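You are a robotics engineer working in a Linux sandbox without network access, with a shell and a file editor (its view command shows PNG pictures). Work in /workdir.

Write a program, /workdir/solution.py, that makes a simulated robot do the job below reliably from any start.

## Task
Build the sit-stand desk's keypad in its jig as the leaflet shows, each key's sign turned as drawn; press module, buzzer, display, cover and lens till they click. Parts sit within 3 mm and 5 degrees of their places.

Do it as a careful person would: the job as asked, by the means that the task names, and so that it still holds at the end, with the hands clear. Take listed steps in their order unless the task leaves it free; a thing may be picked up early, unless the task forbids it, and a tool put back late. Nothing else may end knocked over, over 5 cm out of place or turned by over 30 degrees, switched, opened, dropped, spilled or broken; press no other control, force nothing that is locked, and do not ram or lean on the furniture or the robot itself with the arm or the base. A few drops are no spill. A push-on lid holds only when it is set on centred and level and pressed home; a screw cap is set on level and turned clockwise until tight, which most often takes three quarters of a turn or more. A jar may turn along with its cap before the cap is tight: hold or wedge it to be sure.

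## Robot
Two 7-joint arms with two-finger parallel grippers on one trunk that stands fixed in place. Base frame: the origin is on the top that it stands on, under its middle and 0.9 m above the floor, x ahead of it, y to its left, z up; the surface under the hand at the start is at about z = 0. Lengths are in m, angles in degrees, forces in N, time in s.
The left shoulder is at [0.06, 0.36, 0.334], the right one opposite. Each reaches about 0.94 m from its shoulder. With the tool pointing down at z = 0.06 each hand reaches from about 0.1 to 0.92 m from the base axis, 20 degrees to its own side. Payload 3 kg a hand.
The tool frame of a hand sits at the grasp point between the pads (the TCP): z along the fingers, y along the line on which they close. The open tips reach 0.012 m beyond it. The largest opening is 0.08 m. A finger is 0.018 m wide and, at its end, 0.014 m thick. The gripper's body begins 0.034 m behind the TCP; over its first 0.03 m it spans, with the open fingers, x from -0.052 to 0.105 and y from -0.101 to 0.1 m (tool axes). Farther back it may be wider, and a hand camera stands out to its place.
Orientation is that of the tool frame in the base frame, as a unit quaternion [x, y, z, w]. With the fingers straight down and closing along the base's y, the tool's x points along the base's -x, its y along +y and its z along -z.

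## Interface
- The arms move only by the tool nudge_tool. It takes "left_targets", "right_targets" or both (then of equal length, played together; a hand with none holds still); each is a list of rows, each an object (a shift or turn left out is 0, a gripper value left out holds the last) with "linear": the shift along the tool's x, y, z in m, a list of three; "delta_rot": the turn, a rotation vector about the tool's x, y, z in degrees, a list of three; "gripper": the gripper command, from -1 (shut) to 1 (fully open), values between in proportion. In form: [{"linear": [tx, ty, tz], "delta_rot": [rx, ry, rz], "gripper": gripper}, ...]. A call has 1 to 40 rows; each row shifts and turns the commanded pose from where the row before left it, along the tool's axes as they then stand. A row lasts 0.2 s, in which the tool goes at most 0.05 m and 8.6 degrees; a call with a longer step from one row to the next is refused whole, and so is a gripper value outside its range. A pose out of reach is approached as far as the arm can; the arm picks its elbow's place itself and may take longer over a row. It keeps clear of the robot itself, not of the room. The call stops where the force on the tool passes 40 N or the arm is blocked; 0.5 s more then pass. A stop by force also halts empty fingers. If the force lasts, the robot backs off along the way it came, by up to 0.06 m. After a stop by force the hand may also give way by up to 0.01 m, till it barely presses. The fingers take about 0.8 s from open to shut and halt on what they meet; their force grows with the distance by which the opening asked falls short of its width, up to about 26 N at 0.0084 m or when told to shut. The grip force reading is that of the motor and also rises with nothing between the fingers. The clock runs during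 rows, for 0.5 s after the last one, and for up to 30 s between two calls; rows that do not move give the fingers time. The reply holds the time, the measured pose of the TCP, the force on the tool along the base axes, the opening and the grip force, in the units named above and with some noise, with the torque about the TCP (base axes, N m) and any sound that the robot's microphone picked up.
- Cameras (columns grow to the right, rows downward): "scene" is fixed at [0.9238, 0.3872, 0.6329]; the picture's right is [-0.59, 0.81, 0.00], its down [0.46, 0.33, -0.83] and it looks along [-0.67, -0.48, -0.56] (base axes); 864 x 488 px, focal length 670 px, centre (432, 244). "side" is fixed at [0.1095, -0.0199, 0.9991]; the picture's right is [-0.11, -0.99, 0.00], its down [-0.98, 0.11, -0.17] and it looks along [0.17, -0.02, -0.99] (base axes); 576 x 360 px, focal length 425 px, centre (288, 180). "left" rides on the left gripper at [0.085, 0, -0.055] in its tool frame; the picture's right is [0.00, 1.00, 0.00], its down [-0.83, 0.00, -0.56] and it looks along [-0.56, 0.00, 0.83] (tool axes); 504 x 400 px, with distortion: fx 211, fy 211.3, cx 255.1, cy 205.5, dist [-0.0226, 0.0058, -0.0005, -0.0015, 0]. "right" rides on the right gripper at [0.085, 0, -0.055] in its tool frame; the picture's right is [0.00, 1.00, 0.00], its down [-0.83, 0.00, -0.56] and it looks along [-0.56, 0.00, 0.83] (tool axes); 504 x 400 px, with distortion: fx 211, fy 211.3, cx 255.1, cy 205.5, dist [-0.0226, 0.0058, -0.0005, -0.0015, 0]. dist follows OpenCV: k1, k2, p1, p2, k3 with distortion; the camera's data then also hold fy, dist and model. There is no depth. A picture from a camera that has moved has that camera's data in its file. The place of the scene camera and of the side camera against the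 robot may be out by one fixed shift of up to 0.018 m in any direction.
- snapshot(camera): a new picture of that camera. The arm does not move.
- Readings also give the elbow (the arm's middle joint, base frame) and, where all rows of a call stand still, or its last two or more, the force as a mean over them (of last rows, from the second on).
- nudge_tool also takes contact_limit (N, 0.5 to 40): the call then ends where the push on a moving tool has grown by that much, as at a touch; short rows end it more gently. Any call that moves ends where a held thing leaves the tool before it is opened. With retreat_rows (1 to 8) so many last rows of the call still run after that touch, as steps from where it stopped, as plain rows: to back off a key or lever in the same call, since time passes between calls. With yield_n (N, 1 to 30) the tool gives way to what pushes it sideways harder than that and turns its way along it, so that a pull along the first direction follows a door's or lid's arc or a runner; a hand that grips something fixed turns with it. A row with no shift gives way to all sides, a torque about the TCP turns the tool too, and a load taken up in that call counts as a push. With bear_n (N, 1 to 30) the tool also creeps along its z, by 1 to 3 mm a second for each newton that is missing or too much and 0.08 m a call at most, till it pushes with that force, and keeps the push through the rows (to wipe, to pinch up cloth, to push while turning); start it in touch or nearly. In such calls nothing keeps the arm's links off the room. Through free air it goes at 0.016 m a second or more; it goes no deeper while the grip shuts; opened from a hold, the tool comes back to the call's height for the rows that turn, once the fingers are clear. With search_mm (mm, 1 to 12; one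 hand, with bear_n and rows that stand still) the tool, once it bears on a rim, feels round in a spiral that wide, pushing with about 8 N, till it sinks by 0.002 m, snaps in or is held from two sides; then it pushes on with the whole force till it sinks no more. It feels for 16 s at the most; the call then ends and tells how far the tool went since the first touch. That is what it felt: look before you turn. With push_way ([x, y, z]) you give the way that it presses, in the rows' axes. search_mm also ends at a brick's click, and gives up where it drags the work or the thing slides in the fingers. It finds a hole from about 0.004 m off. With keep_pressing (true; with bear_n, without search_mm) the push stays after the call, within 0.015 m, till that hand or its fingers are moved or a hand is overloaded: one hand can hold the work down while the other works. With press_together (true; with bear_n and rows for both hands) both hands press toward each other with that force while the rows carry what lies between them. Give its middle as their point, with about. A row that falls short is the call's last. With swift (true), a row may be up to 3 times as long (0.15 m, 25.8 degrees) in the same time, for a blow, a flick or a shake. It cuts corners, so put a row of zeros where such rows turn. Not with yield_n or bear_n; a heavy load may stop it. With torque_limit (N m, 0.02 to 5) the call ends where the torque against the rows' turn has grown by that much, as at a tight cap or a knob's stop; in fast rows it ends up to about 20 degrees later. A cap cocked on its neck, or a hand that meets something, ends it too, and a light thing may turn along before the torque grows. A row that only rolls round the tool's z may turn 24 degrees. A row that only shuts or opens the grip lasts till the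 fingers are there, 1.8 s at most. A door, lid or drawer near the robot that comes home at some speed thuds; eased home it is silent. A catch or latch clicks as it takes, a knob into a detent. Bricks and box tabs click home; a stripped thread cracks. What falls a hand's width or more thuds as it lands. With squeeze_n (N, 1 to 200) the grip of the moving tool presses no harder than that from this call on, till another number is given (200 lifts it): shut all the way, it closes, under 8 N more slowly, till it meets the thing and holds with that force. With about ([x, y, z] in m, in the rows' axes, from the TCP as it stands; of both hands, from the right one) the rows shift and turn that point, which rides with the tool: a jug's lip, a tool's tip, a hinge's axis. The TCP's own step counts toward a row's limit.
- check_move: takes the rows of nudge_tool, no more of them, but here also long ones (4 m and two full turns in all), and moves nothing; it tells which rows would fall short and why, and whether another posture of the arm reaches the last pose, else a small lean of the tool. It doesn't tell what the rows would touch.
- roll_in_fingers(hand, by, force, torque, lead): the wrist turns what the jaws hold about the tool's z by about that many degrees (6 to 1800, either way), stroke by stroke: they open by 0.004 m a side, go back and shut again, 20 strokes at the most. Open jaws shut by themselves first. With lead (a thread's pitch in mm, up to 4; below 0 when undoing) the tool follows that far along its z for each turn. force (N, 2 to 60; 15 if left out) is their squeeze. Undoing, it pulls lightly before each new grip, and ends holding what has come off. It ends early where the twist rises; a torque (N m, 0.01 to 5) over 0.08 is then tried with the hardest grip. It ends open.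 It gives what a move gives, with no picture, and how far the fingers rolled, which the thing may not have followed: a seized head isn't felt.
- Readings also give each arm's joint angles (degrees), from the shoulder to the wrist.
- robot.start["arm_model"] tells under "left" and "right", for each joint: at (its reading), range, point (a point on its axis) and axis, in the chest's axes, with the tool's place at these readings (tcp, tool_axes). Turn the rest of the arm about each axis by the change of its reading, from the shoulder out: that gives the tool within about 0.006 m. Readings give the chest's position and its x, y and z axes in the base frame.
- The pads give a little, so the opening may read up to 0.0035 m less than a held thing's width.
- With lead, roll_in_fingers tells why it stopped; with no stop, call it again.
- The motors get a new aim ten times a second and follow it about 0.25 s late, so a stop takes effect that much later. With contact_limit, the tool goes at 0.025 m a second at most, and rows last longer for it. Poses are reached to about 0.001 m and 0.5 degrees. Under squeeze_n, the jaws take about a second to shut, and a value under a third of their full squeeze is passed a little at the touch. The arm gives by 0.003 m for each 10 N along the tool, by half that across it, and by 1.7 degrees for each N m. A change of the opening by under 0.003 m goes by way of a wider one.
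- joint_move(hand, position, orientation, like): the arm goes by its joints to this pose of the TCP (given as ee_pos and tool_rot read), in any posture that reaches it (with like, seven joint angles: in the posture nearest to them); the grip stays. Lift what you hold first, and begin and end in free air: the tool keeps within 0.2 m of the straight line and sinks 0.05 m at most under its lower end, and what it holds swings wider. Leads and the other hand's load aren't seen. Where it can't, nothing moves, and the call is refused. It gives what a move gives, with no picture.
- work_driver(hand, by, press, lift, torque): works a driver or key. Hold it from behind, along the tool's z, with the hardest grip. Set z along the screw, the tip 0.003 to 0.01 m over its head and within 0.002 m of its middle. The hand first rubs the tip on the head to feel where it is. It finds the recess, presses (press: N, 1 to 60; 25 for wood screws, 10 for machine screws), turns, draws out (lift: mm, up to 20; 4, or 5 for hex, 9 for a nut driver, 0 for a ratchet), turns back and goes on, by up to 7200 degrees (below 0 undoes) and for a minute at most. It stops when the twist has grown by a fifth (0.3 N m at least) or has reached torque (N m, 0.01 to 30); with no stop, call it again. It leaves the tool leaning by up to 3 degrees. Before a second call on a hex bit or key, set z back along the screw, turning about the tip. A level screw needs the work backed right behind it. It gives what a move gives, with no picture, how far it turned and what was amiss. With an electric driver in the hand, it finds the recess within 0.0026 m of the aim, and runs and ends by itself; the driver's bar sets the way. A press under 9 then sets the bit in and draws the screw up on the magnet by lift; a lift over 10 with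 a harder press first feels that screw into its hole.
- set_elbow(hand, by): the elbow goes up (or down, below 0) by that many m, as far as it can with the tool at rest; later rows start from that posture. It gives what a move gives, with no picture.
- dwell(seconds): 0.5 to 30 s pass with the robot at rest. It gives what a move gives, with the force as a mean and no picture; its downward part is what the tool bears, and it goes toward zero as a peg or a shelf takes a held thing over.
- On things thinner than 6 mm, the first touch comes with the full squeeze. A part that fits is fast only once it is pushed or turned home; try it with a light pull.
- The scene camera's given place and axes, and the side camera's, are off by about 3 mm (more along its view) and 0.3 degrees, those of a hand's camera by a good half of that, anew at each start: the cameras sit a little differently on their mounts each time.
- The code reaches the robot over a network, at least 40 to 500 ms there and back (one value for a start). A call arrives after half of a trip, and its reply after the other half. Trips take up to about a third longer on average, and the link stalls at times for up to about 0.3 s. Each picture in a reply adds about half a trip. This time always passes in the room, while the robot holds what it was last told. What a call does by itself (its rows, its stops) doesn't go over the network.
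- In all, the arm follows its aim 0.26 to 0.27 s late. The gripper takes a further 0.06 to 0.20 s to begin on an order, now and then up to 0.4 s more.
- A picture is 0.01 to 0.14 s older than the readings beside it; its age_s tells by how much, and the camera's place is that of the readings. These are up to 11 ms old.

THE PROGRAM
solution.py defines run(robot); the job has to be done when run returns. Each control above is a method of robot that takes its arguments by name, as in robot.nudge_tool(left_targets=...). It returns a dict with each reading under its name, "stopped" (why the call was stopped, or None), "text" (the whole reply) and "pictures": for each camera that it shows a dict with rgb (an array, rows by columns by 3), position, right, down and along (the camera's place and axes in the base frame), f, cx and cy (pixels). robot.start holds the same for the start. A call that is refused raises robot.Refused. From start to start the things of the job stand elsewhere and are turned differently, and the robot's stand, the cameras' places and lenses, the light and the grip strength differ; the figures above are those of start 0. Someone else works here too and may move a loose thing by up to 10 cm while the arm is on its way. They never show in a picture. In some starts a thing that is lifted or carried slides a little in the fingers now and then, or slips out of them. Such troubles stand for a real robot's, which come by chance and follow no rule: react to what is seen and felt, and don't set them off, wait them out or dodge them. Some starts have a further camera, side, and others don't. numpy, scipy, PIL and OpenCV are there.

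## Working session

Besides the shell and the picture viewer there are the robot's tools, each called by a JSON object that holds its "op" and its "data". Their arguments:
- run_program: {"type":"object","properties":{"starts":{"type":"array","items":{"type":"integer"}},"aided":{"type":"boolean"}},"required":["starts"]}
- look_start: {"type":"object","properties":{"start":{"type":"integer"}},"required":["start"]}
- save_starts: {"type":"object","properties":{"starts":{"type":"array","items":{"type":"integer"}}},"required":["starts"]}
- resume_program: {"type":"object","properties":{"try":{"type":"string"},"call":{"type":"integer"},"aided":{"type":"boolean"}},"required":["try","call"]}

Start 0 reads:
clock: 0.0
left_ee_pos: [0.4932, 0.352, 0.2826]
left_tool_rot: [0.0, 1.0, 0.0, 0.0]
left_force: [-0.1, 0.2, -0.5]
left_moment: [-0.04, 0.0, 0.0]
left_opening: 0.0802
left_finger_force: 0.1
left_joint angles: [-0.5, -16.1, 1.6, 144.0, 0.5, 52.1, 0.6]
left_elbow: [0.0527, 0.3584, 0.6637]
right_ee_pos: [0.6569, -0.1336, 0.3369]
right_tool_rot: [0.0, 1.0, 0.0, 0.0]
right_force: [0.3, -0.4, -0.3]
right_moment: [-0.01, 0.03, 0.0]
right_opening: 0.0799
right_finger_force: 0.1
right_joint angles: [15.2, 15.7, 6.3, 97.1, -1.9, 67.3, 22.0]
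right_elbow: [0.2182, -0.3059, 0.6133]
chest position: [-0.0001, 0.0, 0.3339]
chest axes: [[1.0, 0.0, 0.0], [0.0, 1.0, 0.0], [0.0, 0.0, 1.0]]
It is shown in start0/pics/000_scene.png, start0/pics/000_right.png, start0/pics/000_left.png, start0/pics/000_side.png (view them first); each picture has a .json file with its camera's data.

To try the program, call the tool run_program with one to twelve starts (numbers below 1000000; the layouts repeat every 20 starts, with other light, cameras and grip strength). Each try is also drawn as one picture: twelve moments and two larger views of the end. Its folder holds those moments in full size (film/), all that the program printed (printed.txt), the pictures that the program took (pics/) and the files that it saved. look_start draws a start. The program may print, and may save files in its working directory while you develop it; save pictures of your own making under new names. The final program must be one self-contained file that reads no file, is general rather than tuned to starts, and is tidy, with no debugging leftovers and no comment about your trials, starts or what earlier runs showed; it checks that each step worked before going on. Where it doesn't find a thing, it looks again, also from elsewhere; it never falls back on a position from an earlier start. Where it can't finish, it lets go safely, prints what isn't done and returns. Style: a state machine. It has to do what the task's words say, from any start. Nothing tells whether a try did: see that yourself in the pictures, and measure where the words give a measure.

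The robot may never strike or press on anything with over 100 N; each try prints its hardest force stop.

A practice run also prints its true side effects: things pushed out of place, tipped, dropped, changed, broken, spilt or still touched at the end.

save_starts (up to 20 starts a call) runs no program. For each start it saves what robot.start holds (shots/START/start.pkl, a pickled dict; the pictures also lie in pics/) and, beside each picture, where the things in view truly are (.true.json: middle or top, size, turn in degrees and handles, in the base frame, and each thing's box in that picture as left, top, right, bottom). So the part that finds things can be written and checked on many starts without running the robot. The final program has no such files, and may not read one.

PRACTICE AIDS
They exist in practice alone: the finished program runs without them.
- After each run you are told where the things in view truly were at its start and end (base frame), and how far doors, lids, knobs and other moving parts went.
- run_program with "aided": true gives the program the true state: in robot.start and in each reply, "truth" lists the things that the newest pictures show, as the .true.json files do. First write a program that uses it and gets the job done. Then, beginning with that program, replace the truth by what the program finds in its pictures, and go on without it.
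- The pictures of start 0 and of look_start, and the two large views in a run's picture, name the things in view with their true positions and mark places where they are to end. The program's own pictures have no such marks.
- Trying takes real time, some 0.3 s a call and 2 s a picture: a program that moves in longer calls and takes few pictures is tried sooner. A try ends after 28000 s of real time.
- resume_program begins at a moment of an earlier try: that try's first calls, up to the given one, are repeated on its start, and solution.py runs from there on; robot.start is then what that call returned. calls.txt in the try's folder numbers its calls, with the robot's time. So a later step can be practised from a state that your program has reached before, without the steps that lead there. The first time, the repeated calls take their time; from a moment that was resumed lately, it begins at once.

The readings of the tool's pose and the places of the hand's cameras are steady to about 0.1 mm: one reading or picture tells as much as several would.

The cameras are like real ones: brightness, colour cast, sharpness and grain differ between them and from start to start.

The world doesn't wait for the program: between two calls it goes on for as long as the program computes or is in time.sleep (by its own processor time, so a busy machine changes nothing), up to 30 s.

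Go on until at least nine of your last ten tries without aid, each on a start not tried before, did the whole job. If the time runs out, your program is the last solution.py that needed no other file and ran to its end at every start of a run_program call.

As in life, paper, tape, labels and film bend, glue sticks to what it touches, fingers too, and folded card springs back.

```bash
cd /workdir; ls -laR . | head -50; for f in start0/pics/*.json; do echo $f; cat $f; echo; done; nproc; free -g; python3 -V
```

```text
.:
total 16
drwxr-xr-x  4 agent agent 4096 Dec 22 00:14 .
drwxr-xr-x 22 root  root  4096 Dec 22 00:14 ..
drwxr-xr-x  2 agent agent 4096 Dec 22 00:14 pics
drwxr-xr-x  3 agent agent 4096 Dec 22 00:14 start0

./pics:
total 8
drwxr-xr-x 2 agent agent 4096 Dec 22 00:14 .
drwxr-xr-x 4 agent agent 4096 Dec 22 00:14 ..

./start0:
total 12
drwxr-xr-x 3 agent agent 4096 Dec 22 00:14 .
drwxr-xr-x 4 agent agent 4096 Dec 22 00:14 ..
drwxr-xr-x 2 agent agent 4096 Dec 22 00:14 pics

./start0/pics:
total 1324
drwxr-xr-x 2 agent agent   4096 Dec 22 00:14 .
drwxr-xr-x 3 agent agent   4096 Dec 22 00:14 ..
-rw-r--r-- 1 agent agent    272 Jan  1  1970 000_left.json
-rw-r--r-- 1 agent agent 249482 Jan  1  1970 000_left.png
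-rw-r--r-- 1 agent agent    274 Jan  1  1970 000_right.json
-rw-r--r-- 1 agent agent 232044 Jan  1  1970 000_right.png
-rw-r--r-- 1 agent agent    197 Jan  1  1970 000_scene.json
-rw-r--r-- 1 agent agent 550352 Jan  1  1970 000_scene.png
-rw-r--r-- 1 agent agent    199 Jan  1  1970 000_side.json
-rw-r--r-- 1 agent agent 291271 Jan  1  1970 000_side.png
start0/pics/000_left.json
{"position": [0.4093, 0.352, 0.3381], "right": [0.0005, 1.0, 0.0015], "down": [0.8264, -0.0012, 0.5631], "along": [0.5631, 0.001, -0.8264], "f": 211.0, "cx": 255.1, "cy": 205.5, "fy": 211.3, "dist": [-0.0226, 0.0058, -0.0005, -0.0015, 0], "model": "radial", "age_s": 0.03}
start0/pics/000_right.json
{"position": [0.5716, -0.1338, 0.3926], "right": [0.0007, 1.0, 0.0015], "down": [0.8264, -0.0014, 0.563], "along": [0.563, 0.0008, -0.8264], "f": 211.0, "cx": 255.1, "cy": 205.5, "fy": 211.3, "dist": [-0.0226, 0.0058, -0.0005, -0.0015, 0], "model": "radial", "age_s": 0.036}
start0/pics/000_scene.json
{"position": [0.9238, 0.3872, 0.6329], "right": [-0.5865, 0.8099, 0.0], "down": [0.4555, 0.3299, -0.8269], "along": [-0.6697, -0.485, -0.5624], "f": 670.4, "cx": 432.0, "cy": 244.0, "age_s": 0.027}
start0/pics/000_side.json
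{"position": [0.1095, -0.0199, 0.9991], "right": [-0.1114, -0.9938, 0.0], "down": [-0.9792, 0.1098, -0.1708], "along": [0.1697, -0.019, -0.9853], "f": 425.0, "cx": 288.0, "cy": 180.0, "age_s": 0.051}
2
               total        used        free      shared  buff/cache   available
Mem:               3           0           3           0           0           3
Swap:              0           0           0
Python 3.13.15
```

View /workdir/start0/pics/000_scene.png

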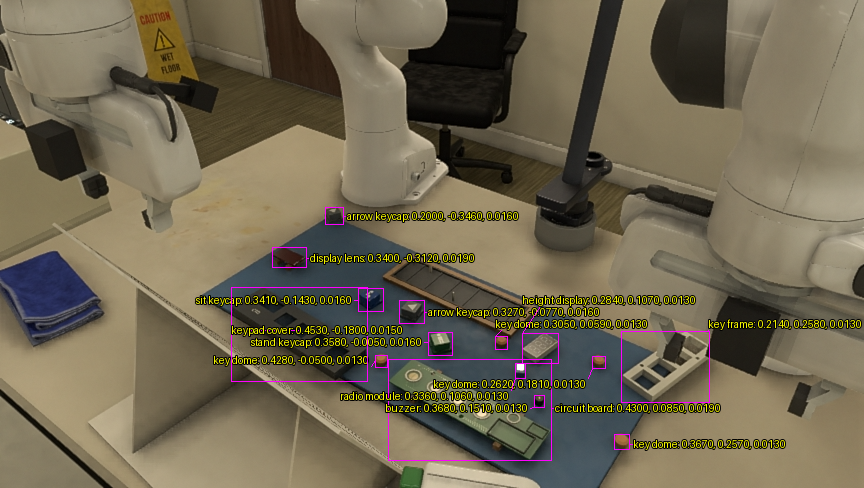

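View /workdir/start0/pics/000_right.png

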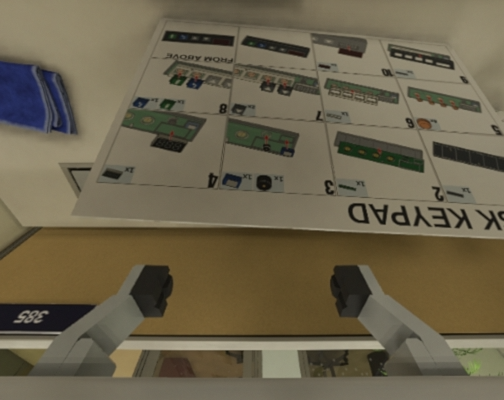

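View /workdir/start0/pics/000_left.png

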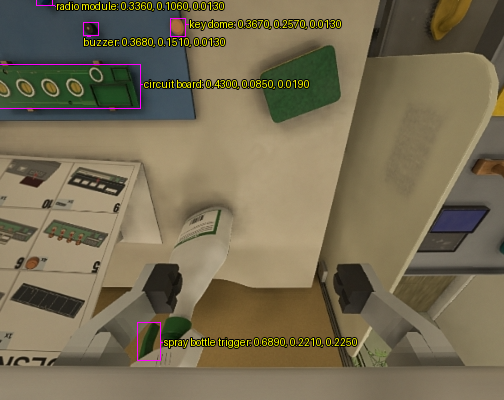

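View /workdir/start0/pics/000_side.png

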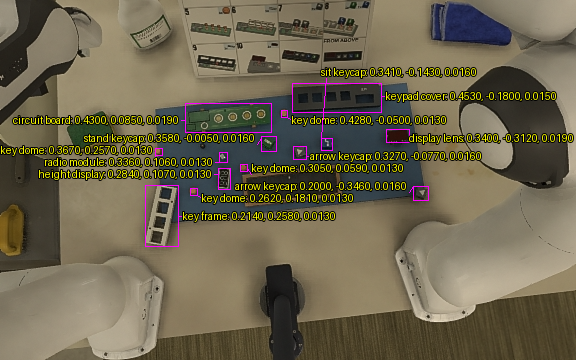

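{"op": "save_starts", "data": {"starts": [0,1,2,3,4,5,6,7,8,9,10,11,12,13,14,15,16,17,18,19]}}

```text
shots/0: start.pkl, pics/000_scene.true.json, pics/000_right.true.json, pics/000_left.true.json, pics/000_side.true.json
shots/1: start.pkl, pics/000_scene.true.json, pics/000_right.true.json, pics/000_left.true.json, pics/000_side.true.json
shots/2: start.pkl, pics/000_scene.true.json, pics/000_right.true.json, pics/000_left.true.json, pics/000_side.true.json
shots/3: start.pkl, pics/000_scene.true.json, pics/000_right.true.json, pics/000_left.true.json, pics/000_side.true.json
shots/4: start.pkl, pics/000_scene.true.json, pics/000_right.true.json, pics/000_left.true.json, pics/000_side.true.json
shots/5: start.pkl, pics/000_scene.true.json, pics/000_right.true.json, pics/000_left.true.json, pics/000_side.true.json
shots/6: start.pkl, pics/000_scene.true.json, pics/000_right.true.json, pics/000_left.true.json, pics/000_side.true.json
shots/7: start.pkl, pics/000_scene.true.json, pics/000_right.true.json, pics/000_left.true.json, pics/000_side.true.json
shots/8: start.pkl, pics/000_scene.true.json, pics/000_right.true.json, pics/000_left.true.json, pics/000_side.true.json
shots/9: start.pkl, pics/000_scene.true.json, pics/000_right.true.json, pics/000_left.true.json, pics/000_side.true.json
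shots/10: start.pkl, pics/000_scene.true.json, pics/000_right.true.json, pics/000_left.true.json, pics/000_side.true.json
shots/11: start.pkl, pics/000_scene.true.json, pics/000_right.true.json, pics/000_left.true.json, pics/000_side.true.json
shots/12: start.pkl, pics/000_scene.true.json, pics/000_right.true.json, pics/000_left.true.json, pics/000_side.true.json
shots/13: start.pkl, pics/000_scene.true.json, pics/000_right.true.json, pics/000_left.true.json, pics/000_side.true.json
shots/14: start.pkl, pics/000_scene.true.json, pics/000_right.true.json, pics/000_left.true.json, pics/000_side.true.json
shots/15: start.pkl, pics/000_scene.true.json, pics/000_right.true.json, pics/000_left.true.json, pics/000_side.true.json
shots/16: start.pkl, pics/000_scene.true.json, pics/000_right.true.json, pics/000_left.true.json, pics/000_side.true.json
shots/17: start.pkl, pics/000_scene.true.json, pics/000_right.true.json, pics/000_left.true.json, pics/000_side.true.json
shots/18: start.pkl, pics/000_scene.true.json, pics/000_right.true.json, pics/000_left.true.json, pics/000_side.true.json
shots/19: start.pkl, pics/000_scene.true.json, pics/000_right.true.json, pics/000_left.true.json, pics/000_side.true.json
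```

```bash
cd /workdir; ls -R shots/0 shots/1 pics; cat shots/0/pics/000_side.true.json; echo; python3 -c "
import pickle
s=pickle.load(open('shots/0/start.pkl','rb'))
for k,v in s.items():
    if k=='pictures':
        for c,p in v.items(): print(c,{a:(b.shape if a=='rgb' else b) for a,b in p.items()})
    else: print(k,':',v)
"; pip list 2>/dev/null; which gcc g++ cc
```

```text
pics:

shots/0:
pics
start.pkl

shots/0/pics:
000_left.json
000_left.png
000_left.true.json
000_right.json
000_right.png
000_right.true.json
000_scene.json
000_scene.png
000_scene.true.json
000_side.json
000_side.png
000_side.true.json

shots/1:
pics
start.pkl

shots/1/pics:
000_left.json
000_left.png
000_left.true.json
000_right.json
000_right.png
000_right.true.json
000_scene.json
000_scene.png
000_scene.true.json
000_side.json
000_side.png
000_side.true.json
{"time_s": 0.0, "things": [{"name": "circuit board", "centre": [0.43, 0.085, 0.019], "size": [0.202, 0.05, 0.005], "yaw": -90.0, "tilt": 0, "foot_top_z": [0.016, 0.021], "box": [185, 103, 271, 132]}, {"name": "key dome", "centre": [0.428, -0.05, 0.013], "size": [0.016, 0.016, 0.01], "yaw": -112.0, "tilt": 0, "foot_top_z": [0.008, 0.018], "box": [281, 110, 287, 117]}, {"name": "key dome", "centre": [0.367, 0.257, 0.013], "size": [0.016, 0.016, 0.01], "yaw": 53.0, "tilt": 0, "foot_top_z": [0.008, 0.018], "box": [155, 148, 162, 155]}, {"name": "key dome", "centre": [0.262, 0.181, 0.013], "size": [0.016, 0.016, 0.01], "yaw": 91.0, "tilt": 0, "foot_top_z": [0.008, 0.018], "box": [190, 188, 197, 195]}, {"name": "key dome", "centre": [0.305, 0.059, 0.013], "size": [0.016, 0.016, 0.01], "yaw": -161.0, "tilt": 0, "foot_top_z": [0.008, 0.018], "box": [240, 164, 247, 171]}, {"name": "key frame", "centre": [0.214, 0.258, 0.013], "size": [0.135, 0.046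, 0.011], "yaw": -15.0, "tilt": 0, "foot_top_z": [0.008, 0.019], "box": [145, 185, 178, 246]}, {"name": "arrow keycap", "centre": [0.327, -0.077, 0.016], "size": [0.026, 0.026, 0.016], "yaw": -171.0, "tilt": 0, "foot_top_z": [0.008, 0.025], "box": [293, 146, 306, 159]}, {"name": "arrow keycap", "centre": [0.2, -0.346, 0.016], "size": [0.026, 0.026, 0.016], "yaw": -29.0, "tilt": 0, "foot_top_z": [0.008, 0.025], "box": [413, 186, 428, 200]}, {"name": "sit keycap", "centre": [0.341, -0.143, 0.016], "size": [0.026, 0.026, 0.016], "yaw": 82.0, "tilt": 0, "foot_top_z": [0.008, 0.025], "box": [321, 138, 332, 150]}, {"name": "stand keycap", "centre": [0.358, -0.005, 0.016], "size": [0.026, 0.026, 0.016], "yaw": 141.0, "tilt": 0, "foot_top_z": [0.008, 0.025], "box": [261, 136, 276, 151]}, {"name": "radio module", "centre": [0.336, 0.106, 0.013], "size": [0.018, 0.012, 0.01], "yaw": -151.0, "tilt": 0, "foot_top_z": [0.008, 0.018], "box": [219, 152, 227, 162]}, {"name": "buzzer", "centre": [0.368, 0.151, 0.013], "size": [0.012, 0.012, 0.01], "yaw": -95.0, "tilt": 0, "foot_top_z": [0.008, 0.018]}, {"name": "height display", "centre": [0.284, 0.107, 0.013], "size": [0.046, 0.024, 0.01], "yaw": -11.0, "tilt": 0, "foot_top_z": [0.008, 0.018], "box": [218, 168, 230, 189]}, {"name": "keypad cover", "centre": [0.453, -0.18, 0.015], "size": [0.21, 0.058, 0.014], "yaw": 87.0, "tilt": 0, "foot_top_z": [0.008, 0.022], "box": [292, 83, 381, 112]}, {"name": "display lens", "centre": [0.34, -0.312, 0.019], "size": [0.05, 0.027, 0.006], "yaw": -90.0, "tilt": 0, "foot_top_z": [0.016, 0.022], "box": [386, 129, 409, 142]}, {"name": "spray bottle trigger", "centre": [0.689, 0.221, 0.225], "handles": [[0.693, 0.214, 0.22]], "moves": "turns", "axis": [0.89, 0.46, 0.0], "pivot": [0.688, 0.224, 0.248], "now":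 -0.0, "shut_open": [0.0, 20.0]}]}
stopped : None
text : clock: 0.0
left_ee_pos: [0.4932, 0.352, 0.2826]
left_tool_rot: [0.0, 1.0, 0.0, 0.0]
left_force: [-0.1, 0.2, -0.5]
left_moment: [-0.04, 0.0, 0.0]
left_opening: 0.0802
left_finger_force: 0.1
left_joint angles: [-0.5, -16.1, 1.6, 144.0, 0.5, 52.1, 0.6]
left_elbow: [0.0527, 0.3584, 0.6637]
right_ee_pos: [0.6569, -0.1336, 0.3369]
right_tool_rot: [0.0, 1.0, 0.0, 0.0]
right_force: [0.3, -0.4, -0.3]
right_moment: [-0.01, 0.03, 0.0]
right_opening: 0.0799
right_finger_force: 0.1
right_joint angles: [15.2, 15.7, 6.3, 97.1, -1.9, 67.3, 22.0]
right_elbow: [0.2182, -0.3059, 0.6133]
chest position: [-0.0001, 0.0, 0.3339]
chest axes: [[1.0, 0.0, 0.0], [0.0, 1.0, 0.0], [0.0, 0.0, 1.0]]
clock : 0.0
left_ee_pos : [0.4932, 0.352, 0.2826]
left_tool_rot : [0.0, 1.0, 0.0, 0.0]
left_force : [-0.1, 0.2, -0.5]
left_moment : [-0.04, 0.0, 0.0]
left_opening : 0.0802
left_finger_force : 0.1
left_joint angles : [-0.5, -16.1, 1.6, 144.0, 0.5, 52.1, 0.6]
left_elbow : [0.0527, 0.3584, 0.6637]
right_ee_pos : [0.6569, -0.1336, 0.3369]
right_tool_rot : [0.0, 1.0, 0.0, 0.0]
right_force : [0.3, -0.4, -0.3]
right_moment : [-0.01, 0.03, 0.0]
right_opening : 0.0799
right_finger_force : 0.1
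right_joint angles : [15.2, 15.7, 6.3, 97.1, -1.9, 67.3, 22.0]
right_elbow : [0.2182, -0.3059, 0.6133]
chest position : [-0.0001, 0.0, 0.3339]
chest axes : [[1.0, 0.0, 0.0], [0.0, 1.0, 0.0], [0.0, 0.0, 1.0]]
scene {'position': array([0.9238, 0.3872, 0.6329]), 'right': array([-0.5865,  0.8099,  0.    ]), 'down': array([ 0.4555,  0.3299, -0.8269]), 'along': array([-0.6697, -0.485 , -0.5624]), 'f': 670.4, 'cx': 432.0, 'cy': 244.0, 'age_s': 0.027, 'rgb': (488, 864, 3)}
right {'position': array([ 0.5716, -0.1338,  0.3926]), 'right': array([7.0e-04, 1.0e+00, 1.5e-03]), 'down': array([ 0.8264, -0.0014,  0.563 ]), 'along': array([ 5.630e-01,  8.000e-04, -8.264e-01]), 'f': 211.0, 'cx': 255.1, 'cy': 205.5, 'fy': 211.3, 'dist': array([-0.0226,  0.0058, -0.0005, -0.0015,  0.    ]), 'model': 'radial', 'age_s': 0.036, 'rgb': (400, 504, 3)}
left {'position': array([0.4093, 0.352 , 0.3381]), 'right': array([5.0e-04, 1.0e+00, 1.5e-03]), 'down': array([ 0.8264, -0.0012,  0.5631]), 'along': array([ 0.5631,  0.001 , -0.8264]), 'f': 211.0, 'cx': 255.1, 'cy': 205.5, 'fy': 211.3, 'dist': array([-0.0226,  0.0058, -0.0005, -0.0015,  0.    ]), 'model': 'radial', 'age_s': 0.03, 'rgb': (400, 504, 3)}
side {'position': array([ 0.1095, -0.0199,  0.9991]), 'right': array([-0.1114, -0.9938,  0.    ]), 'down': array([-0.9792,  0.1098, -0.1708]), 'along': array([ 0.1697, -0.019 , -0.9853]), 'f': 425.0, 'cx': 288.0, 'cy': 180.0, 'age_s': 0.051, 'rgb': (360, 576, 3)}
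arm_model : {'left': {'at': [-0.54, -16.09, 1.56, 143.99, 0.55, 52.09, 0.62], 'range': [[-164.0, 164.0], [-99.0, 99.0], [-164.0, 164.0], [6.0, 174.0], [-164.0, 164.0], [-33.0, 179.0], [-209.0, 119.0]], 'point': [[0.06, 0.36, 0.0], [0.06, 0.36, 0.0], [-0.0276, 0.3592, 0.3037], [0.0517, 0.3577, 0.3265], [0.4053, 0.3531, 0.1557], [0.4053, 0.3531, 0.1557], [0.4933, 0.3521, 0.0487]], 'axis': [[0.0, 0.0, -1.0], [-0.0095, 1.0, 0.0], [0.2771, 0.0026, -0.9608], [0.0167, 0.9998, 0.0075], [-0.7889, 0.0085, 0.6145], [0.0108, 0.9999, 0.0], [0.0, 0.0, 1.0]], 'slides': [False, False, False, False, False, False, False], 'tcp': [0.4933, 0.3521, -0.0513], 'tool_axes': [[-1.0, 0.0, 0.0], [0.0, 1.0, 0.0], [0.0, 0.0, -1.0]]}, 'right': {'at': [15.17, 15.69, 6.32, 97.12, -1.85, 67.29, 21.97], 'range': [[-164.0, 164.0], [-99.0, 99.0], [-164.0, 164.0], [6.0, 174.0], [-164.0, 164.0], [-33.0, 179.0], [-209.0, 119.0]], 'point': [[0.06, -0.36, 0.0], [0.06, -0.36, 0.0], [0.1425, -0.3376, 0.3043], [0.2163, -0.3082, 0.2821], [0.5753, -0.1663, 0.2099], [0.5753, -0.1663, 0.2099], [0.6569, -0.1334, 0.1029]], 'axis': [[0.0, 0.0, 1.0], [-0.2616, 0.9652, 0.0], [0.261, 0.0707, 0.9628], [-0.3623, 0.9316, 0.0298], [0.8555, 0.3451, -0.386], [-0.3741, 0.9274, 0.0], [0.0, 0.0, -1.0]], 'slides': [False, False, False, False, False, False, False], 'tcp': [0.6569, -0.1334, 0.0029], 'tool_axes': [[-1.0, 0.0001, 0.0], [0.0001, 1.0, 0.0], [0.0, 0.0, -1.0]]}}which: no gcc in (/usr/local/sbin:/usr/local/bin:/usr/sbin:/usr/bin:/sbin:/bin)
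which: no g++ in (/usr/local/sbin:/usr/local/bin:/usr/sbin:/usr/bin:/sbin:/bin)
which: no cc in (/usr/local/sbin:/usr/local/bin:/usr/sbin:/usr/bin:/sbin:/bin)
```

```bash
cd /workdir; python3 -c "
import pickle,json,glob
import numpy as np
for i in range(20):
    s=pickle.load(open(f'shots/{i}/start.pkl','rb'))
    print('==',i,s['left_ee_pos'],s['right_ee_pos'],s['left_tool_rot'],s['right_tool_rot'],s['chest position'],[ (c,p['rgb'].shape[:2],p['f'],np.round(p['position'],2).tolist()) for c,p in s['pictures'].items() if c in('scene','side')], s['arm_model']['left']['point'][0])
    th={}
    for f in glob.glob(f'shots/{i}/pics/*.true.json'):
        for t in json.load(open(f))['things']:
            th[(t['name'],tuple(t['centre']))]=t
    for k,t in sorted(th.items()):
        print('    ',t['name'],t['centre'],t.get('size'),t.get('yaw'),t.get('tilt'),t.get('foot_top_z'))
" > /tmp/all.txt; head -75 /tmp/all.txt; grep == /tmp/all.txt; python3 -c "
import cv2,scipy,numpy,PIL;print(cv2.__version__,scipy.__version__,numpy.__version__,PIL.__version__)
import importlib
for m in ['matplotlib','sklearn','torch','numba','skimage','mujoco']:
    try: importlib.import_module(m);print(m,'ok')
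    except Exception as e: print(m,'no')"
```

```text
== 0 [0.4932, 0.352, 0.2826] [0.6569, -0.1336, 0.3369] [0.0, 1.0, 0.0, 0.0] [0.0, 1.0, 0.0, 0.0] [-0.0001, 0.0, 0.3339] [('scene', (488, 864), 670.4, [0.92, 0.39, 0.63]), ('side', (360, 576), 425.0, [0.11, -0.02, 1.0])] [0.06, 0.36, 0.0]
     arrow keycap [0.2, -0.346, 0.016] [0.026, 0.026, 0.016] -29.0 0 [0.008, 0.025]
     arrow keycap [0.327, -0.077, 0.016] [0.026, 0.026, 0.016] -171.0 0 [0.008, 0.025]
     buzzer [0.368, 0.151, 0.013] [0.012, 0.012, 0.01] -95.0 0 [0.008, 0.018]
     circuit board [0.43, 0.085, 0.019] [0.202, 0.05, 0.005] -90.0 0 [0.016, 0.021]
     display lens [0.34, -0.312, 0.019] [0.05, 0.027, 0.006] -90.0 0 [0.016, 0.022]
     height display [0.284, 0.107, 0.013] [0.046, 0.024, 0.01] -11.0 0 [0.008, 0.018]
     key dome [0.262, 0.181, 0.013] [0.016, 0.016, 0.01] 91.0 0 [0.008, 0.018]
     key dome [0.305, 0.059, 0.013] [0.016, 0.016, 0.01] -161.0 0 [0.008, 0.018]
     key dome [0.367, 0.257, 0.013] [0.016, 0.016, 0.01] 53.0 0 [0.008, 0.018]
     key dome [0.428, -0.05, 0.013] [0.016, 0.016, 0.01] -112.0 0 [0.008, 0.018]
     key frame [0.214, 0.258, 0.013] [0.135, 0.046, 0.011] -15.0 0 [0.008, 0.019]
     keypad cover [0.453, -0.18, 0.015] [0.21, 0.058, 0.014] 87.0 0 [0.008, 0.022]
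     radio module [0.336, 0.106, 0.013] [0.018, 0.012, 0.01] -151.0 0 [0.008, 0.018]
     sit keycap [0.341, -0.143, 0.016] [0.026, 0.026, 0.016] 82.0 0 [0.008, 0.025]
     spray bottle trigger [0.689, 0.221, 0.225] None None None None
     stand keycap [0.358, -0.005, 0.016] [0.026, 0.026, 0.016] 141.0 0 [0.008, 0.025]
== 1 [0.6187, 0.2843, 0.3483] [0.5561, -0.206, 0.3064] [0.0, 1.0, 0.0, 0.0] [0.0, 1.0, 0.0, 0.0] [0.0, -0.0, 0.334] [('scene', (488, 864), 545.0, [0.17, -0.63, 0.72]), ('side', (360, 576), 429.3, [0.17, 0.06, 1.04])] [0.06, 0.36, 0.0]
     arrow keycap [0.265, -0.31, 0.008] [0.026, 0.026, 0.016] -172.0 0 [0.0, 0.017]
     arrow keycap [0.353, -0.052, 0.016] [0.026, 0.026, 0.016] -42.0 0 [0.008, 0.025]
     buzzer [0.325, 0.045, 0.013] [0.012, 0.012, 0.01] 61.0 0 [0.008, 0.018]
     circuit board [0.43, 0.185, 0.019] [0.202, 0.05, 0.005] -90.0 0 [0.016, 0.021]
     display lens [0.34, -0.212, 0.019] [0.05, 0.027, 0.006] -90.0 0 [0.016, 0.022]
     height display [0.29, -0.084, 0.013] [0.046, 0.024, 0.01] -5.0 0 [0.008, 0.018]
     key dome [0.239, 0.281, 0.013] [0.016, 0.016, 0.01] 90.0 0 [0.008, 0.018]
     key dome [0.337, 0.246, 0.013] [0.016, 0.016, 0.01] 18.0 0 [0.008, 0.018]
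     key dome [0.374, 0.006, 0.013] [0.016, 0.016, 0.01] -109.0 0 [0.008, 0.018]
     key dome [0.389, 0.057, 0.013] [0.016, 0.016, 0.01] -119.0 0 [0.008, 0.018]
     key frame [0.245, 0.359, 0.013] [0.135, 0.046, 0.011] -174.0 0 [0.008, 0.019]
     keypad cover [0.43, -0.085, 0.015] [0.21, 0.058, 0.014] -90.0 0 [0.008, 0.022]
     radio module [0.339, 0.107, 0.013] [0.018, 0.012, 0.01] 54.0 0 [0.008, 0.018]
     sit keycap [0.428, 0.052, 0.016] [0.026, 0.026, 0.016] -103.0 0 [0.008, 0.025]
     spray bottle trigger [0.73, 0.375, 0.225] None None None None
     stand keycap [0.371, -0.112, 0.016] [0.026, 0.026, 0.016] 26.0 0 [0.008, 0.025]
== 2 [0.426, 0.5192, 0.3503] [0.4844, 0.0285, 0.2672] [0.0, 1.0, 0.0, 0.0] [0.0, 1.0, 0.0, 0.0] [0.0, 0.0, 0.334] [('scene', (488, 864), 636.7, [0.1, 0.88, 0.69]), ('side', (360, 576), 469.4, [0.02, 0.2, 1.07])] [0.06, 0.36, 0.0]
     arrow keycap [0.203, -0.136, 0.016] [0.026, 0.026, 0.016] -179.0 0 [0.008, 0.025]
     arrow keycap [0.433, 0.092, 0.014] [0.026, 0.026, 0.016] -77.0 22 [0.0, 0.027]
     buzzer [0.292, 0.285, 0.013] [0.012, 0.012, 0.01] 61.0 0 [0.008, 0.018]
     circuit board [0.38, 0.235, 0.019] [0.202, 0.05, 0.005] -90.0 0 [0.016, 0.021]
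     display lens [0.29, -0.162, 0.019] [0.05, 0.027, 0.006] -90.0 0 [0.016, 0.022]
     height display [0.313, 0.337, 0.013] [0.046, 0.024, 0.01] 129.0 0 [0.008, 0.018]
     key dome [0.149, 0.058, 0.013] [0.016, 0.016, 0.01] -95.0 0 [0.008, 0.018]
     key dome [0.224, 0.349, 0.013] [0.016, 0.016, 0.01] -51.0 0 [0.008, 0.018]
     key dome [0.333, 0.448, 0.005] [0.016, 0.016, 0.01] 134.0 0 [0.0, 0.01]
     key dome [0.45, 0.312, 0.005] [0.016, 0.016, 0.01] -81.0 180 [0.0, 0.01]
     key frame [0.312, 0.146, 0.013] [0.135, 0.046, 0.011] -88.0 0 [0.008, 0.019]
     keypad cover [0.376, -0.137, 0.015] [0.21, 0.058, 0.014] -82.0 0 [0.008, 0.022]
     keypad leaflet [0.57, 0.054, 0.133] [0.42, 0.193, 0.265] -92.0 0 [0.0, 0.265]
     radio module [0.271, 0.401, 0.013] [0.018, 0.012, 0.01] 32.0 0 [0.008, 0.018]
     sit keycap [0.244, -0.158, 0.016] [0.026, 0.026, 0.016] 94.0 0 [0.008, 0.025]
     stand keycap [0.302, -0.054, 0.016] [0.026, 0.026, 0.016] -180.0 0 [0.008, 0.025]
== 3 [0.5674, 0.3649, 0.3067] [0.518, -0.1208, 0.3341] [0.0, 1.0, 0.0, 0.0] [0.0, 1.0, 0.0, 0.0] [-0.0002, -0.0001, 0.3341] [('scene', (488, 864), 670.4, [0.02, 0.65, 0.76]), ('side', (360, 576), 486.4, [-0.03, 0.1, 1.02])] [0.06, 0.36, 0.0]
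     arrow keycap [0.243, -0.186, 0.016] [0.026, 0.026, 0.016] -34.0 0 [0.008, 0.025]
     arrow keycap [0.359, -0.063, 0.016] [0.026, 0.026, 0.016] 19.0 0 [0.008, 0.025]
     buzzer [0.271, 0.321, 0.013] [0.012, 0.012, 0.01] -56.0 0 [0.008, 0.018]
     circuit board [0.43, 0.185, 0.019] [0.202, 0.05, 0.005] -90.0 0 [0.016, 0.021]
     display lens [0.34, -0.212, 0.019] [0.05, 0.027, 0.006] -90.0 0 [0.016, 0.022]
     height display [0.281, 0.191, 0.013] [0.046, 0.024, 0.01] 37.0 0 [0.008, 0.018]
     key dome [0.198, 0.29, 0.013] [0.016, 0.016, 0.01] 20.0 0 [0.008, 0.018]
     key dome [0.216, 0.203, 0.013] [0.016, 0.016, 0.01] -14.0 0 [0.008, 0.018]
     key dome [0.316, 0.346, 0.013] [0.016, 0.016, 0.01] 17.0 0 [0.008, 0.018]
     key dome [0.358, 0.322, 0.013] [0.016, 0.016, 0.01] -6.0 0 [0.008, 0.018]
     key frame [0.331, 0.059, 0.013] [0.135, 0.046, 0.011] -84.0 0 [0.008, 0.019]
     keypad cover [0.43, -0.085, 0.015] [0.21, 0.058, 0.014] -90.0 0 [0.008, 0.022]
     radio module [0.39, 0.328, 0.013] [0.018, 0.012, 0.01] 58.0 0 [0.008, 0.018]
     sit keycap [0.357, -0.156, 0.016] [0.026, 0.026, 0.016] 152.0 0 [0.008, 0.025]
     spray bottle trigger [0.699, 0.338, 0.225] None None None None
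     stand keycap [0.38, -0.301, 0.008] [0.026, 0.026, 0.016] 65.0 0 [0.0, 0.017]
== 4 [0.4448, 0.3224, 0.3329] [0.4794, -0.075, 0.254] [0.0, 1.0, 0.0, 0.0] [0.0, 1.0, 0.0, 0.0] [0.0, -0.0002, 0.3339] [('scene', (488, 864), 670.4, [-0.02, 0.01, 1.01]), ('side', (360, 576), 430.9, [0.57, -0.13, 0.99])] [0.06, 0.36, 0.0]
     arrow keycap [0.277, -0.365, 0.008] [0.026, 0.026, 0.016] -51.0 0 [0.0, 0.017]
     arrow keycap [0.358, -0.072, 0.016] [0.026, 0.026, 0.016] -56.0 0 [0.008, 0.025]
     buzzer [0.494, 0.127, 0.005] [0.012, 0.012, 0.01] -168.0 180 [0.0, 0.01]
     circuit board [0.43, 0.185, 0.019] [0.202, 0.05, 0.005] -90.0 0 [0.016, 0.021]
     display lens [0.34, -0.212, 0.019] [0.05, 0.027, 0.006] -90.0 0 [0.016, 0.022]
     height display [0.372, 0.369, 0.011] [0.046, 0.024, 0.01] -94.0 15 [0.0, 0.022]
== 0 [0.4932, 0.352, 0.2826] [0.6569, -0.1336, 0.3369] [0.0, 1.0, 0.0, 0.0] [0.0, 1.0, 0.0, 0.0] [-0.0001, 0.0, 0.3339] [('scene', (488, 864), 670.4, [0.92, 0.39, 0.63]), ('side', (360, 576), 425.0, [0.11, -0.02, 1.0])] [0.06, 0.36, 0.0]
== 1 [0.6187, 0.2843, 0.3483] [0.5561, -0.206, 0.3064] [0.0, 1.0, 0.0, 0.0] [0.0, 1.0, 0.0, 0.0] [0.0, -0.0, 0.334] [('scene', (488, 864), 545.0, [0.17, -0.63, 0.72]), ('side', (360, 576), 429.3, [0.17, 0.06, 1.04])] [0.06, 0.36, 0.0]
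== 2 [0.426, 0.5192, 0.3503] [0.4844, 0.0285, 0.2672] [0.0, 1.0, 0.0, 0.0] [0.0, 1.0, 0.0, 0.0] [0.0, 0.0, 0.334] [('scene', (488, 864), 636.7, [0.1, 0.88, 0.69]), ('side', (360, 576), 469.4, [0.02, 0.2, 1.07])] [0.06, 0.36, 0.0]
== 3 [0.5674, 0.3649, 0.3067] [0.518, -0.1208, 0.3341] [0.0, 1.0, 0.0, 0.0] [0.0, 1.0, 0.0, 0.0] [-0.0002, -0.0001, 0.3341] [('scene', (488, 864), 670.4, [0.02, 0.65, 0.76]), ('side', (360, 576), 486.4, [-0.03, 0.1, 1.02])] [0.06, 0.36, 0.0]
== 4 [0.4448, 0.3224, 0.3329] [0.4794, -0.075, 0.254] [0.0, 1.0, 0.0, 0.0] [0.0, 1.0, 0.0, 0.0] [0.0, -0.0002, 0.3339] [('scene', (488, 864), 670.4, [-0.02, 0.01, 1.01]), ('side', (360, 576), 430.9, [0.57, -0.13, 0.99])] [0.06, 0.36, 0.0]
== 5 [0.4893, 0.4603, 0.2648] [0.5718, -0.0641, 0.3126] [0.0, 1.0, 0.0, 0.0] [0.0, 1.0, 0.0, 0.0] [-0.0001, -0.0001, 0.3341] [('scene', (488, 864), 609.2, [0.07, 0.73, 0.73]), ('side', (360, 576), 429.4, [-0.06, 0.07, 0.99])] [0.06, 0.36, 0.0]
== 6 [0.6029, 0.2004, 0.3335] [0.5525, -0.3183, 0.3394] [0.0, 1.0, 0.0, 0.0] [0.0, 1.0, 0.0, 0.0] [-0.0001, 0.0, 0.3339] [('scene', (488, 864), 635.6, [0.09, 0.61, 0.69]), ('side', (360, 576), 437.2, [0.09, -0.07, 1.03])] [0.06, 0.36, 0.0]
== 7 [0.5644, 0.2522, 0.2484] [0.5913, -0.2589, 0.3187] [0.0, 1.0, 0.0, 0.0] [0.0, 1.0, 0.0, 0.0] [0.0, -0.0001, 0.3339] [('scene', (488, 864), 536.7, [0.19, 0.75, 0.68]), ('side', (360, 576), 475.2, [0.09, 0.13, 1.03])] [0.06, 0.36, 0.0]
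== 8 [0.5761, 0.0911, 0.2805] [0.4622, -0.3158, 0.2998] [0.0, 1.0, 0.0, 0.0] [0.0, 1.0, 0.0, 0.0] [-0.0003, 0.0, 0.3339] [('scene', (488, 864), 627.9, [0.11, -0.65, 0.68]), ('side', (360, 576), 488.4, [0.08, 0.05, 0.98])] [0.06, 0.36, 0.0]
== 9 [0.4531, 0.2413, 0.3024] [0.5056, -0.1264, 0.2455] [0.0, 1.0, 0.0, 0.0] [0.0, 1.0, 0.0, 0.0] [-0.0002, 0.0001, 0.3339] [('scene', (488, 864), 670.4, [0.78, 0.72, 0.44]), ('side', (360, 576), 494.5, [-0.02, 0.01, 1.04])] [0.06, 0.36, 0.0]
== 10 [0.4347, 0.3778, 0.3421] [0.6201, -0.1057, 0.344] [0.0, 1.0, 0.0, 0.0] [0.0, 1.0, 0.0, 0.0] [-0.0001, -0.0, 0.3338] [('scene', (488, 864), 532.9, [0.18, 0.65, 0.77]), ('side', (360, 576), 432.4, [0.06, 0.05, 0.99])] [0.06, 0.36, 0.0]
== 11 [0.5222, 0.1892, 0.3166] [0.5104, -0.2517, 0.253] [0.0, 1.0, 0.0, 0.0] [0.0, 1.0, 0.0, 0.0] [-0.0, -0.0001, 0.3341] [('scene', (488, 864), 670.4, [0.19, 0.9, 0.95]), ('side', (360, 576), 473.4, [0.05, 0.1, 0.98])] [0.06, 0.36, 0.0]
== 12 [0.5158, 0.2135, 0.292] [0.4757, -0.3154, 0.2868] [0.0, 1.0, 0.0, 0.0] [0.0, 1.0, 0.0, 0.0] [-0.0, -0.0001, 0.3341] [('scene', (488, 864), 668.0, [0.11, 0.07, 1.01]), ('side', (360, 576), 494.5, [0.73, -0.15, 1.28])] [0.06, 0.36, 0.0]
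== 13 [0.4639, 0.4859, 0.3469] [0.5115, 0.0491, 0.3478] [0.0, 1.0, 0.0, 0.0] [0.0, 1.0, 0.0, 0.0] [0.0002, 0.0, 0.334] [('scene', (488, 864), 662.7, [0.19, 0.76, 0.83]), ('side', (360, 576), 318.7, [-0.01, -0.06, 1.0])] [0.06, 0.36, 0.0]
== 14 [0.55, 0.3856, 0.2568] [0.5673, -0.0212, 0.3101] [0.0, 1.0, 0.0, 0.0] [0.0, 1.0, 0.0, 0.0] [-0.0, 0.0003, 0.334] [('scene', (488, 864), 531.9, [0.13, 0.8, 0.59]), ('side', (360, 576), 400.2, [0.24, 0.16, 1.04])] [0.06, 0.36, 0.0]
== 15 [0.4956, 0.1717, 0.2953] [0.4967, -0.3208, 0.2441] [0.0, 1.0, 0.0, 0.0] [0.0, 1.0, 0.0, 0.0] [-0.0, 0.0, 0.3342] [('scene', (488, 864), 595.8, [0.94, 0.08, 0.66]), ('side', (360, 576), 405.3, [-0.0, 0.15, 0.99])] [0.06, 0.36, 0.0]
== 16 [0.5134, 0.2726, 0.3497] [0.6428, -0.1812, 0.3108] [0.0, 1.0, 0.0, 0.0] [0.0, 1.0, 0.0, 0.0] [0.0, -0.0001, 0.334] [('scene', (488, 864), 554.1, [0.32, 0.53, 0.83]), ('side', (360, 576), 494.5, [0.07, -0.82, 0.3])] [0.06, 0.36, 0.0]
== 17 [0.4864, 0.254, 0.3066] [0.4568, -0.1628, 0.2479] [0.0, 1.0, 0.0, 0.0] [0.0, 1.0, 0.0, 0.0] [-0.0001, -0.0, 0.334] [('scene', (488, 864), 543.2, [0.23, 0.64, 0.73]), ('side', (360, 576), 404.9, [-0.08, 0.1, 0.98])] [0.06, 0.36, 0.0]
== 18 [0.4813, 0.3885, 0.2794] [0.5334, -0.1026, 0.2563] [0.0, 1.0, 0.0, 0.0] [0.0, 1.0, 0.0, 0.0] [-0.0, -0.0002, 0.334] [('scene', (488, 864), 610.2, [0.17, 0.8, 0.58]), ('side', (360, 576), 494.5, [0.09, 0.15, 0.99])] [0.06, 0.36, 0.0]
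== 19 [0.4926, 0.2708, 0.2812] [0.6317, -0.2482, 0.2608] [0.0, 1.0, 0.0, 0.0] [0.0, 1.0, 0.0, 0.0] [0.0001, 0.0001, 0.334] [('scene', (488, 864), 668.3, [0.98, 0.33, 0.69]), ('side', (360, 576), 484.9, [0.1, 0.15, 1.04])] [0.06, 0.36, 0.0]
4.12.0 1.16.1 2.3.5 12.3.0
matplotlib no
sklearn no
torch no
numba no
skimage no
mujoco ok
```

```bash
cd /workdir; mkdir -p v; python3 -c "
import pickle,cv2,numpy as np
ims=[]
for i in range(20):
    s=pickle.load(open(f'shots/{i}/start.pkl','rb'))
    im=s['pictures']['scene']['rgb'][:,:,::-1].copy()
    im=cv2.resize(im,(640,362),interpolation=cv2.INTER_AREA)
    cv2.putText(im,str(i),(5,25),0,0.8,(0,255,255),2)
    ims.append(im)
for k in range(2):
    a=ims[k*10:k*10+10]+[ims[0]*0]*2
    cv2.imwrite(f'v/sc{k}.png',np.vstack([np.hstack(a[r*3:r*3+3]) for r in range(4)]))
s=pickle.load(open(f'shots/0/start.pkl','rb'))
im=s['pictures']['scene']['rgb'][180:488,180:730,::-1]
cv2.imwrite('v/a.png',cv2.resize(im,None,fx=3,fy=3,interpolation=cv2.INTER_CUBIC))
"
```

```text
(no output)
```

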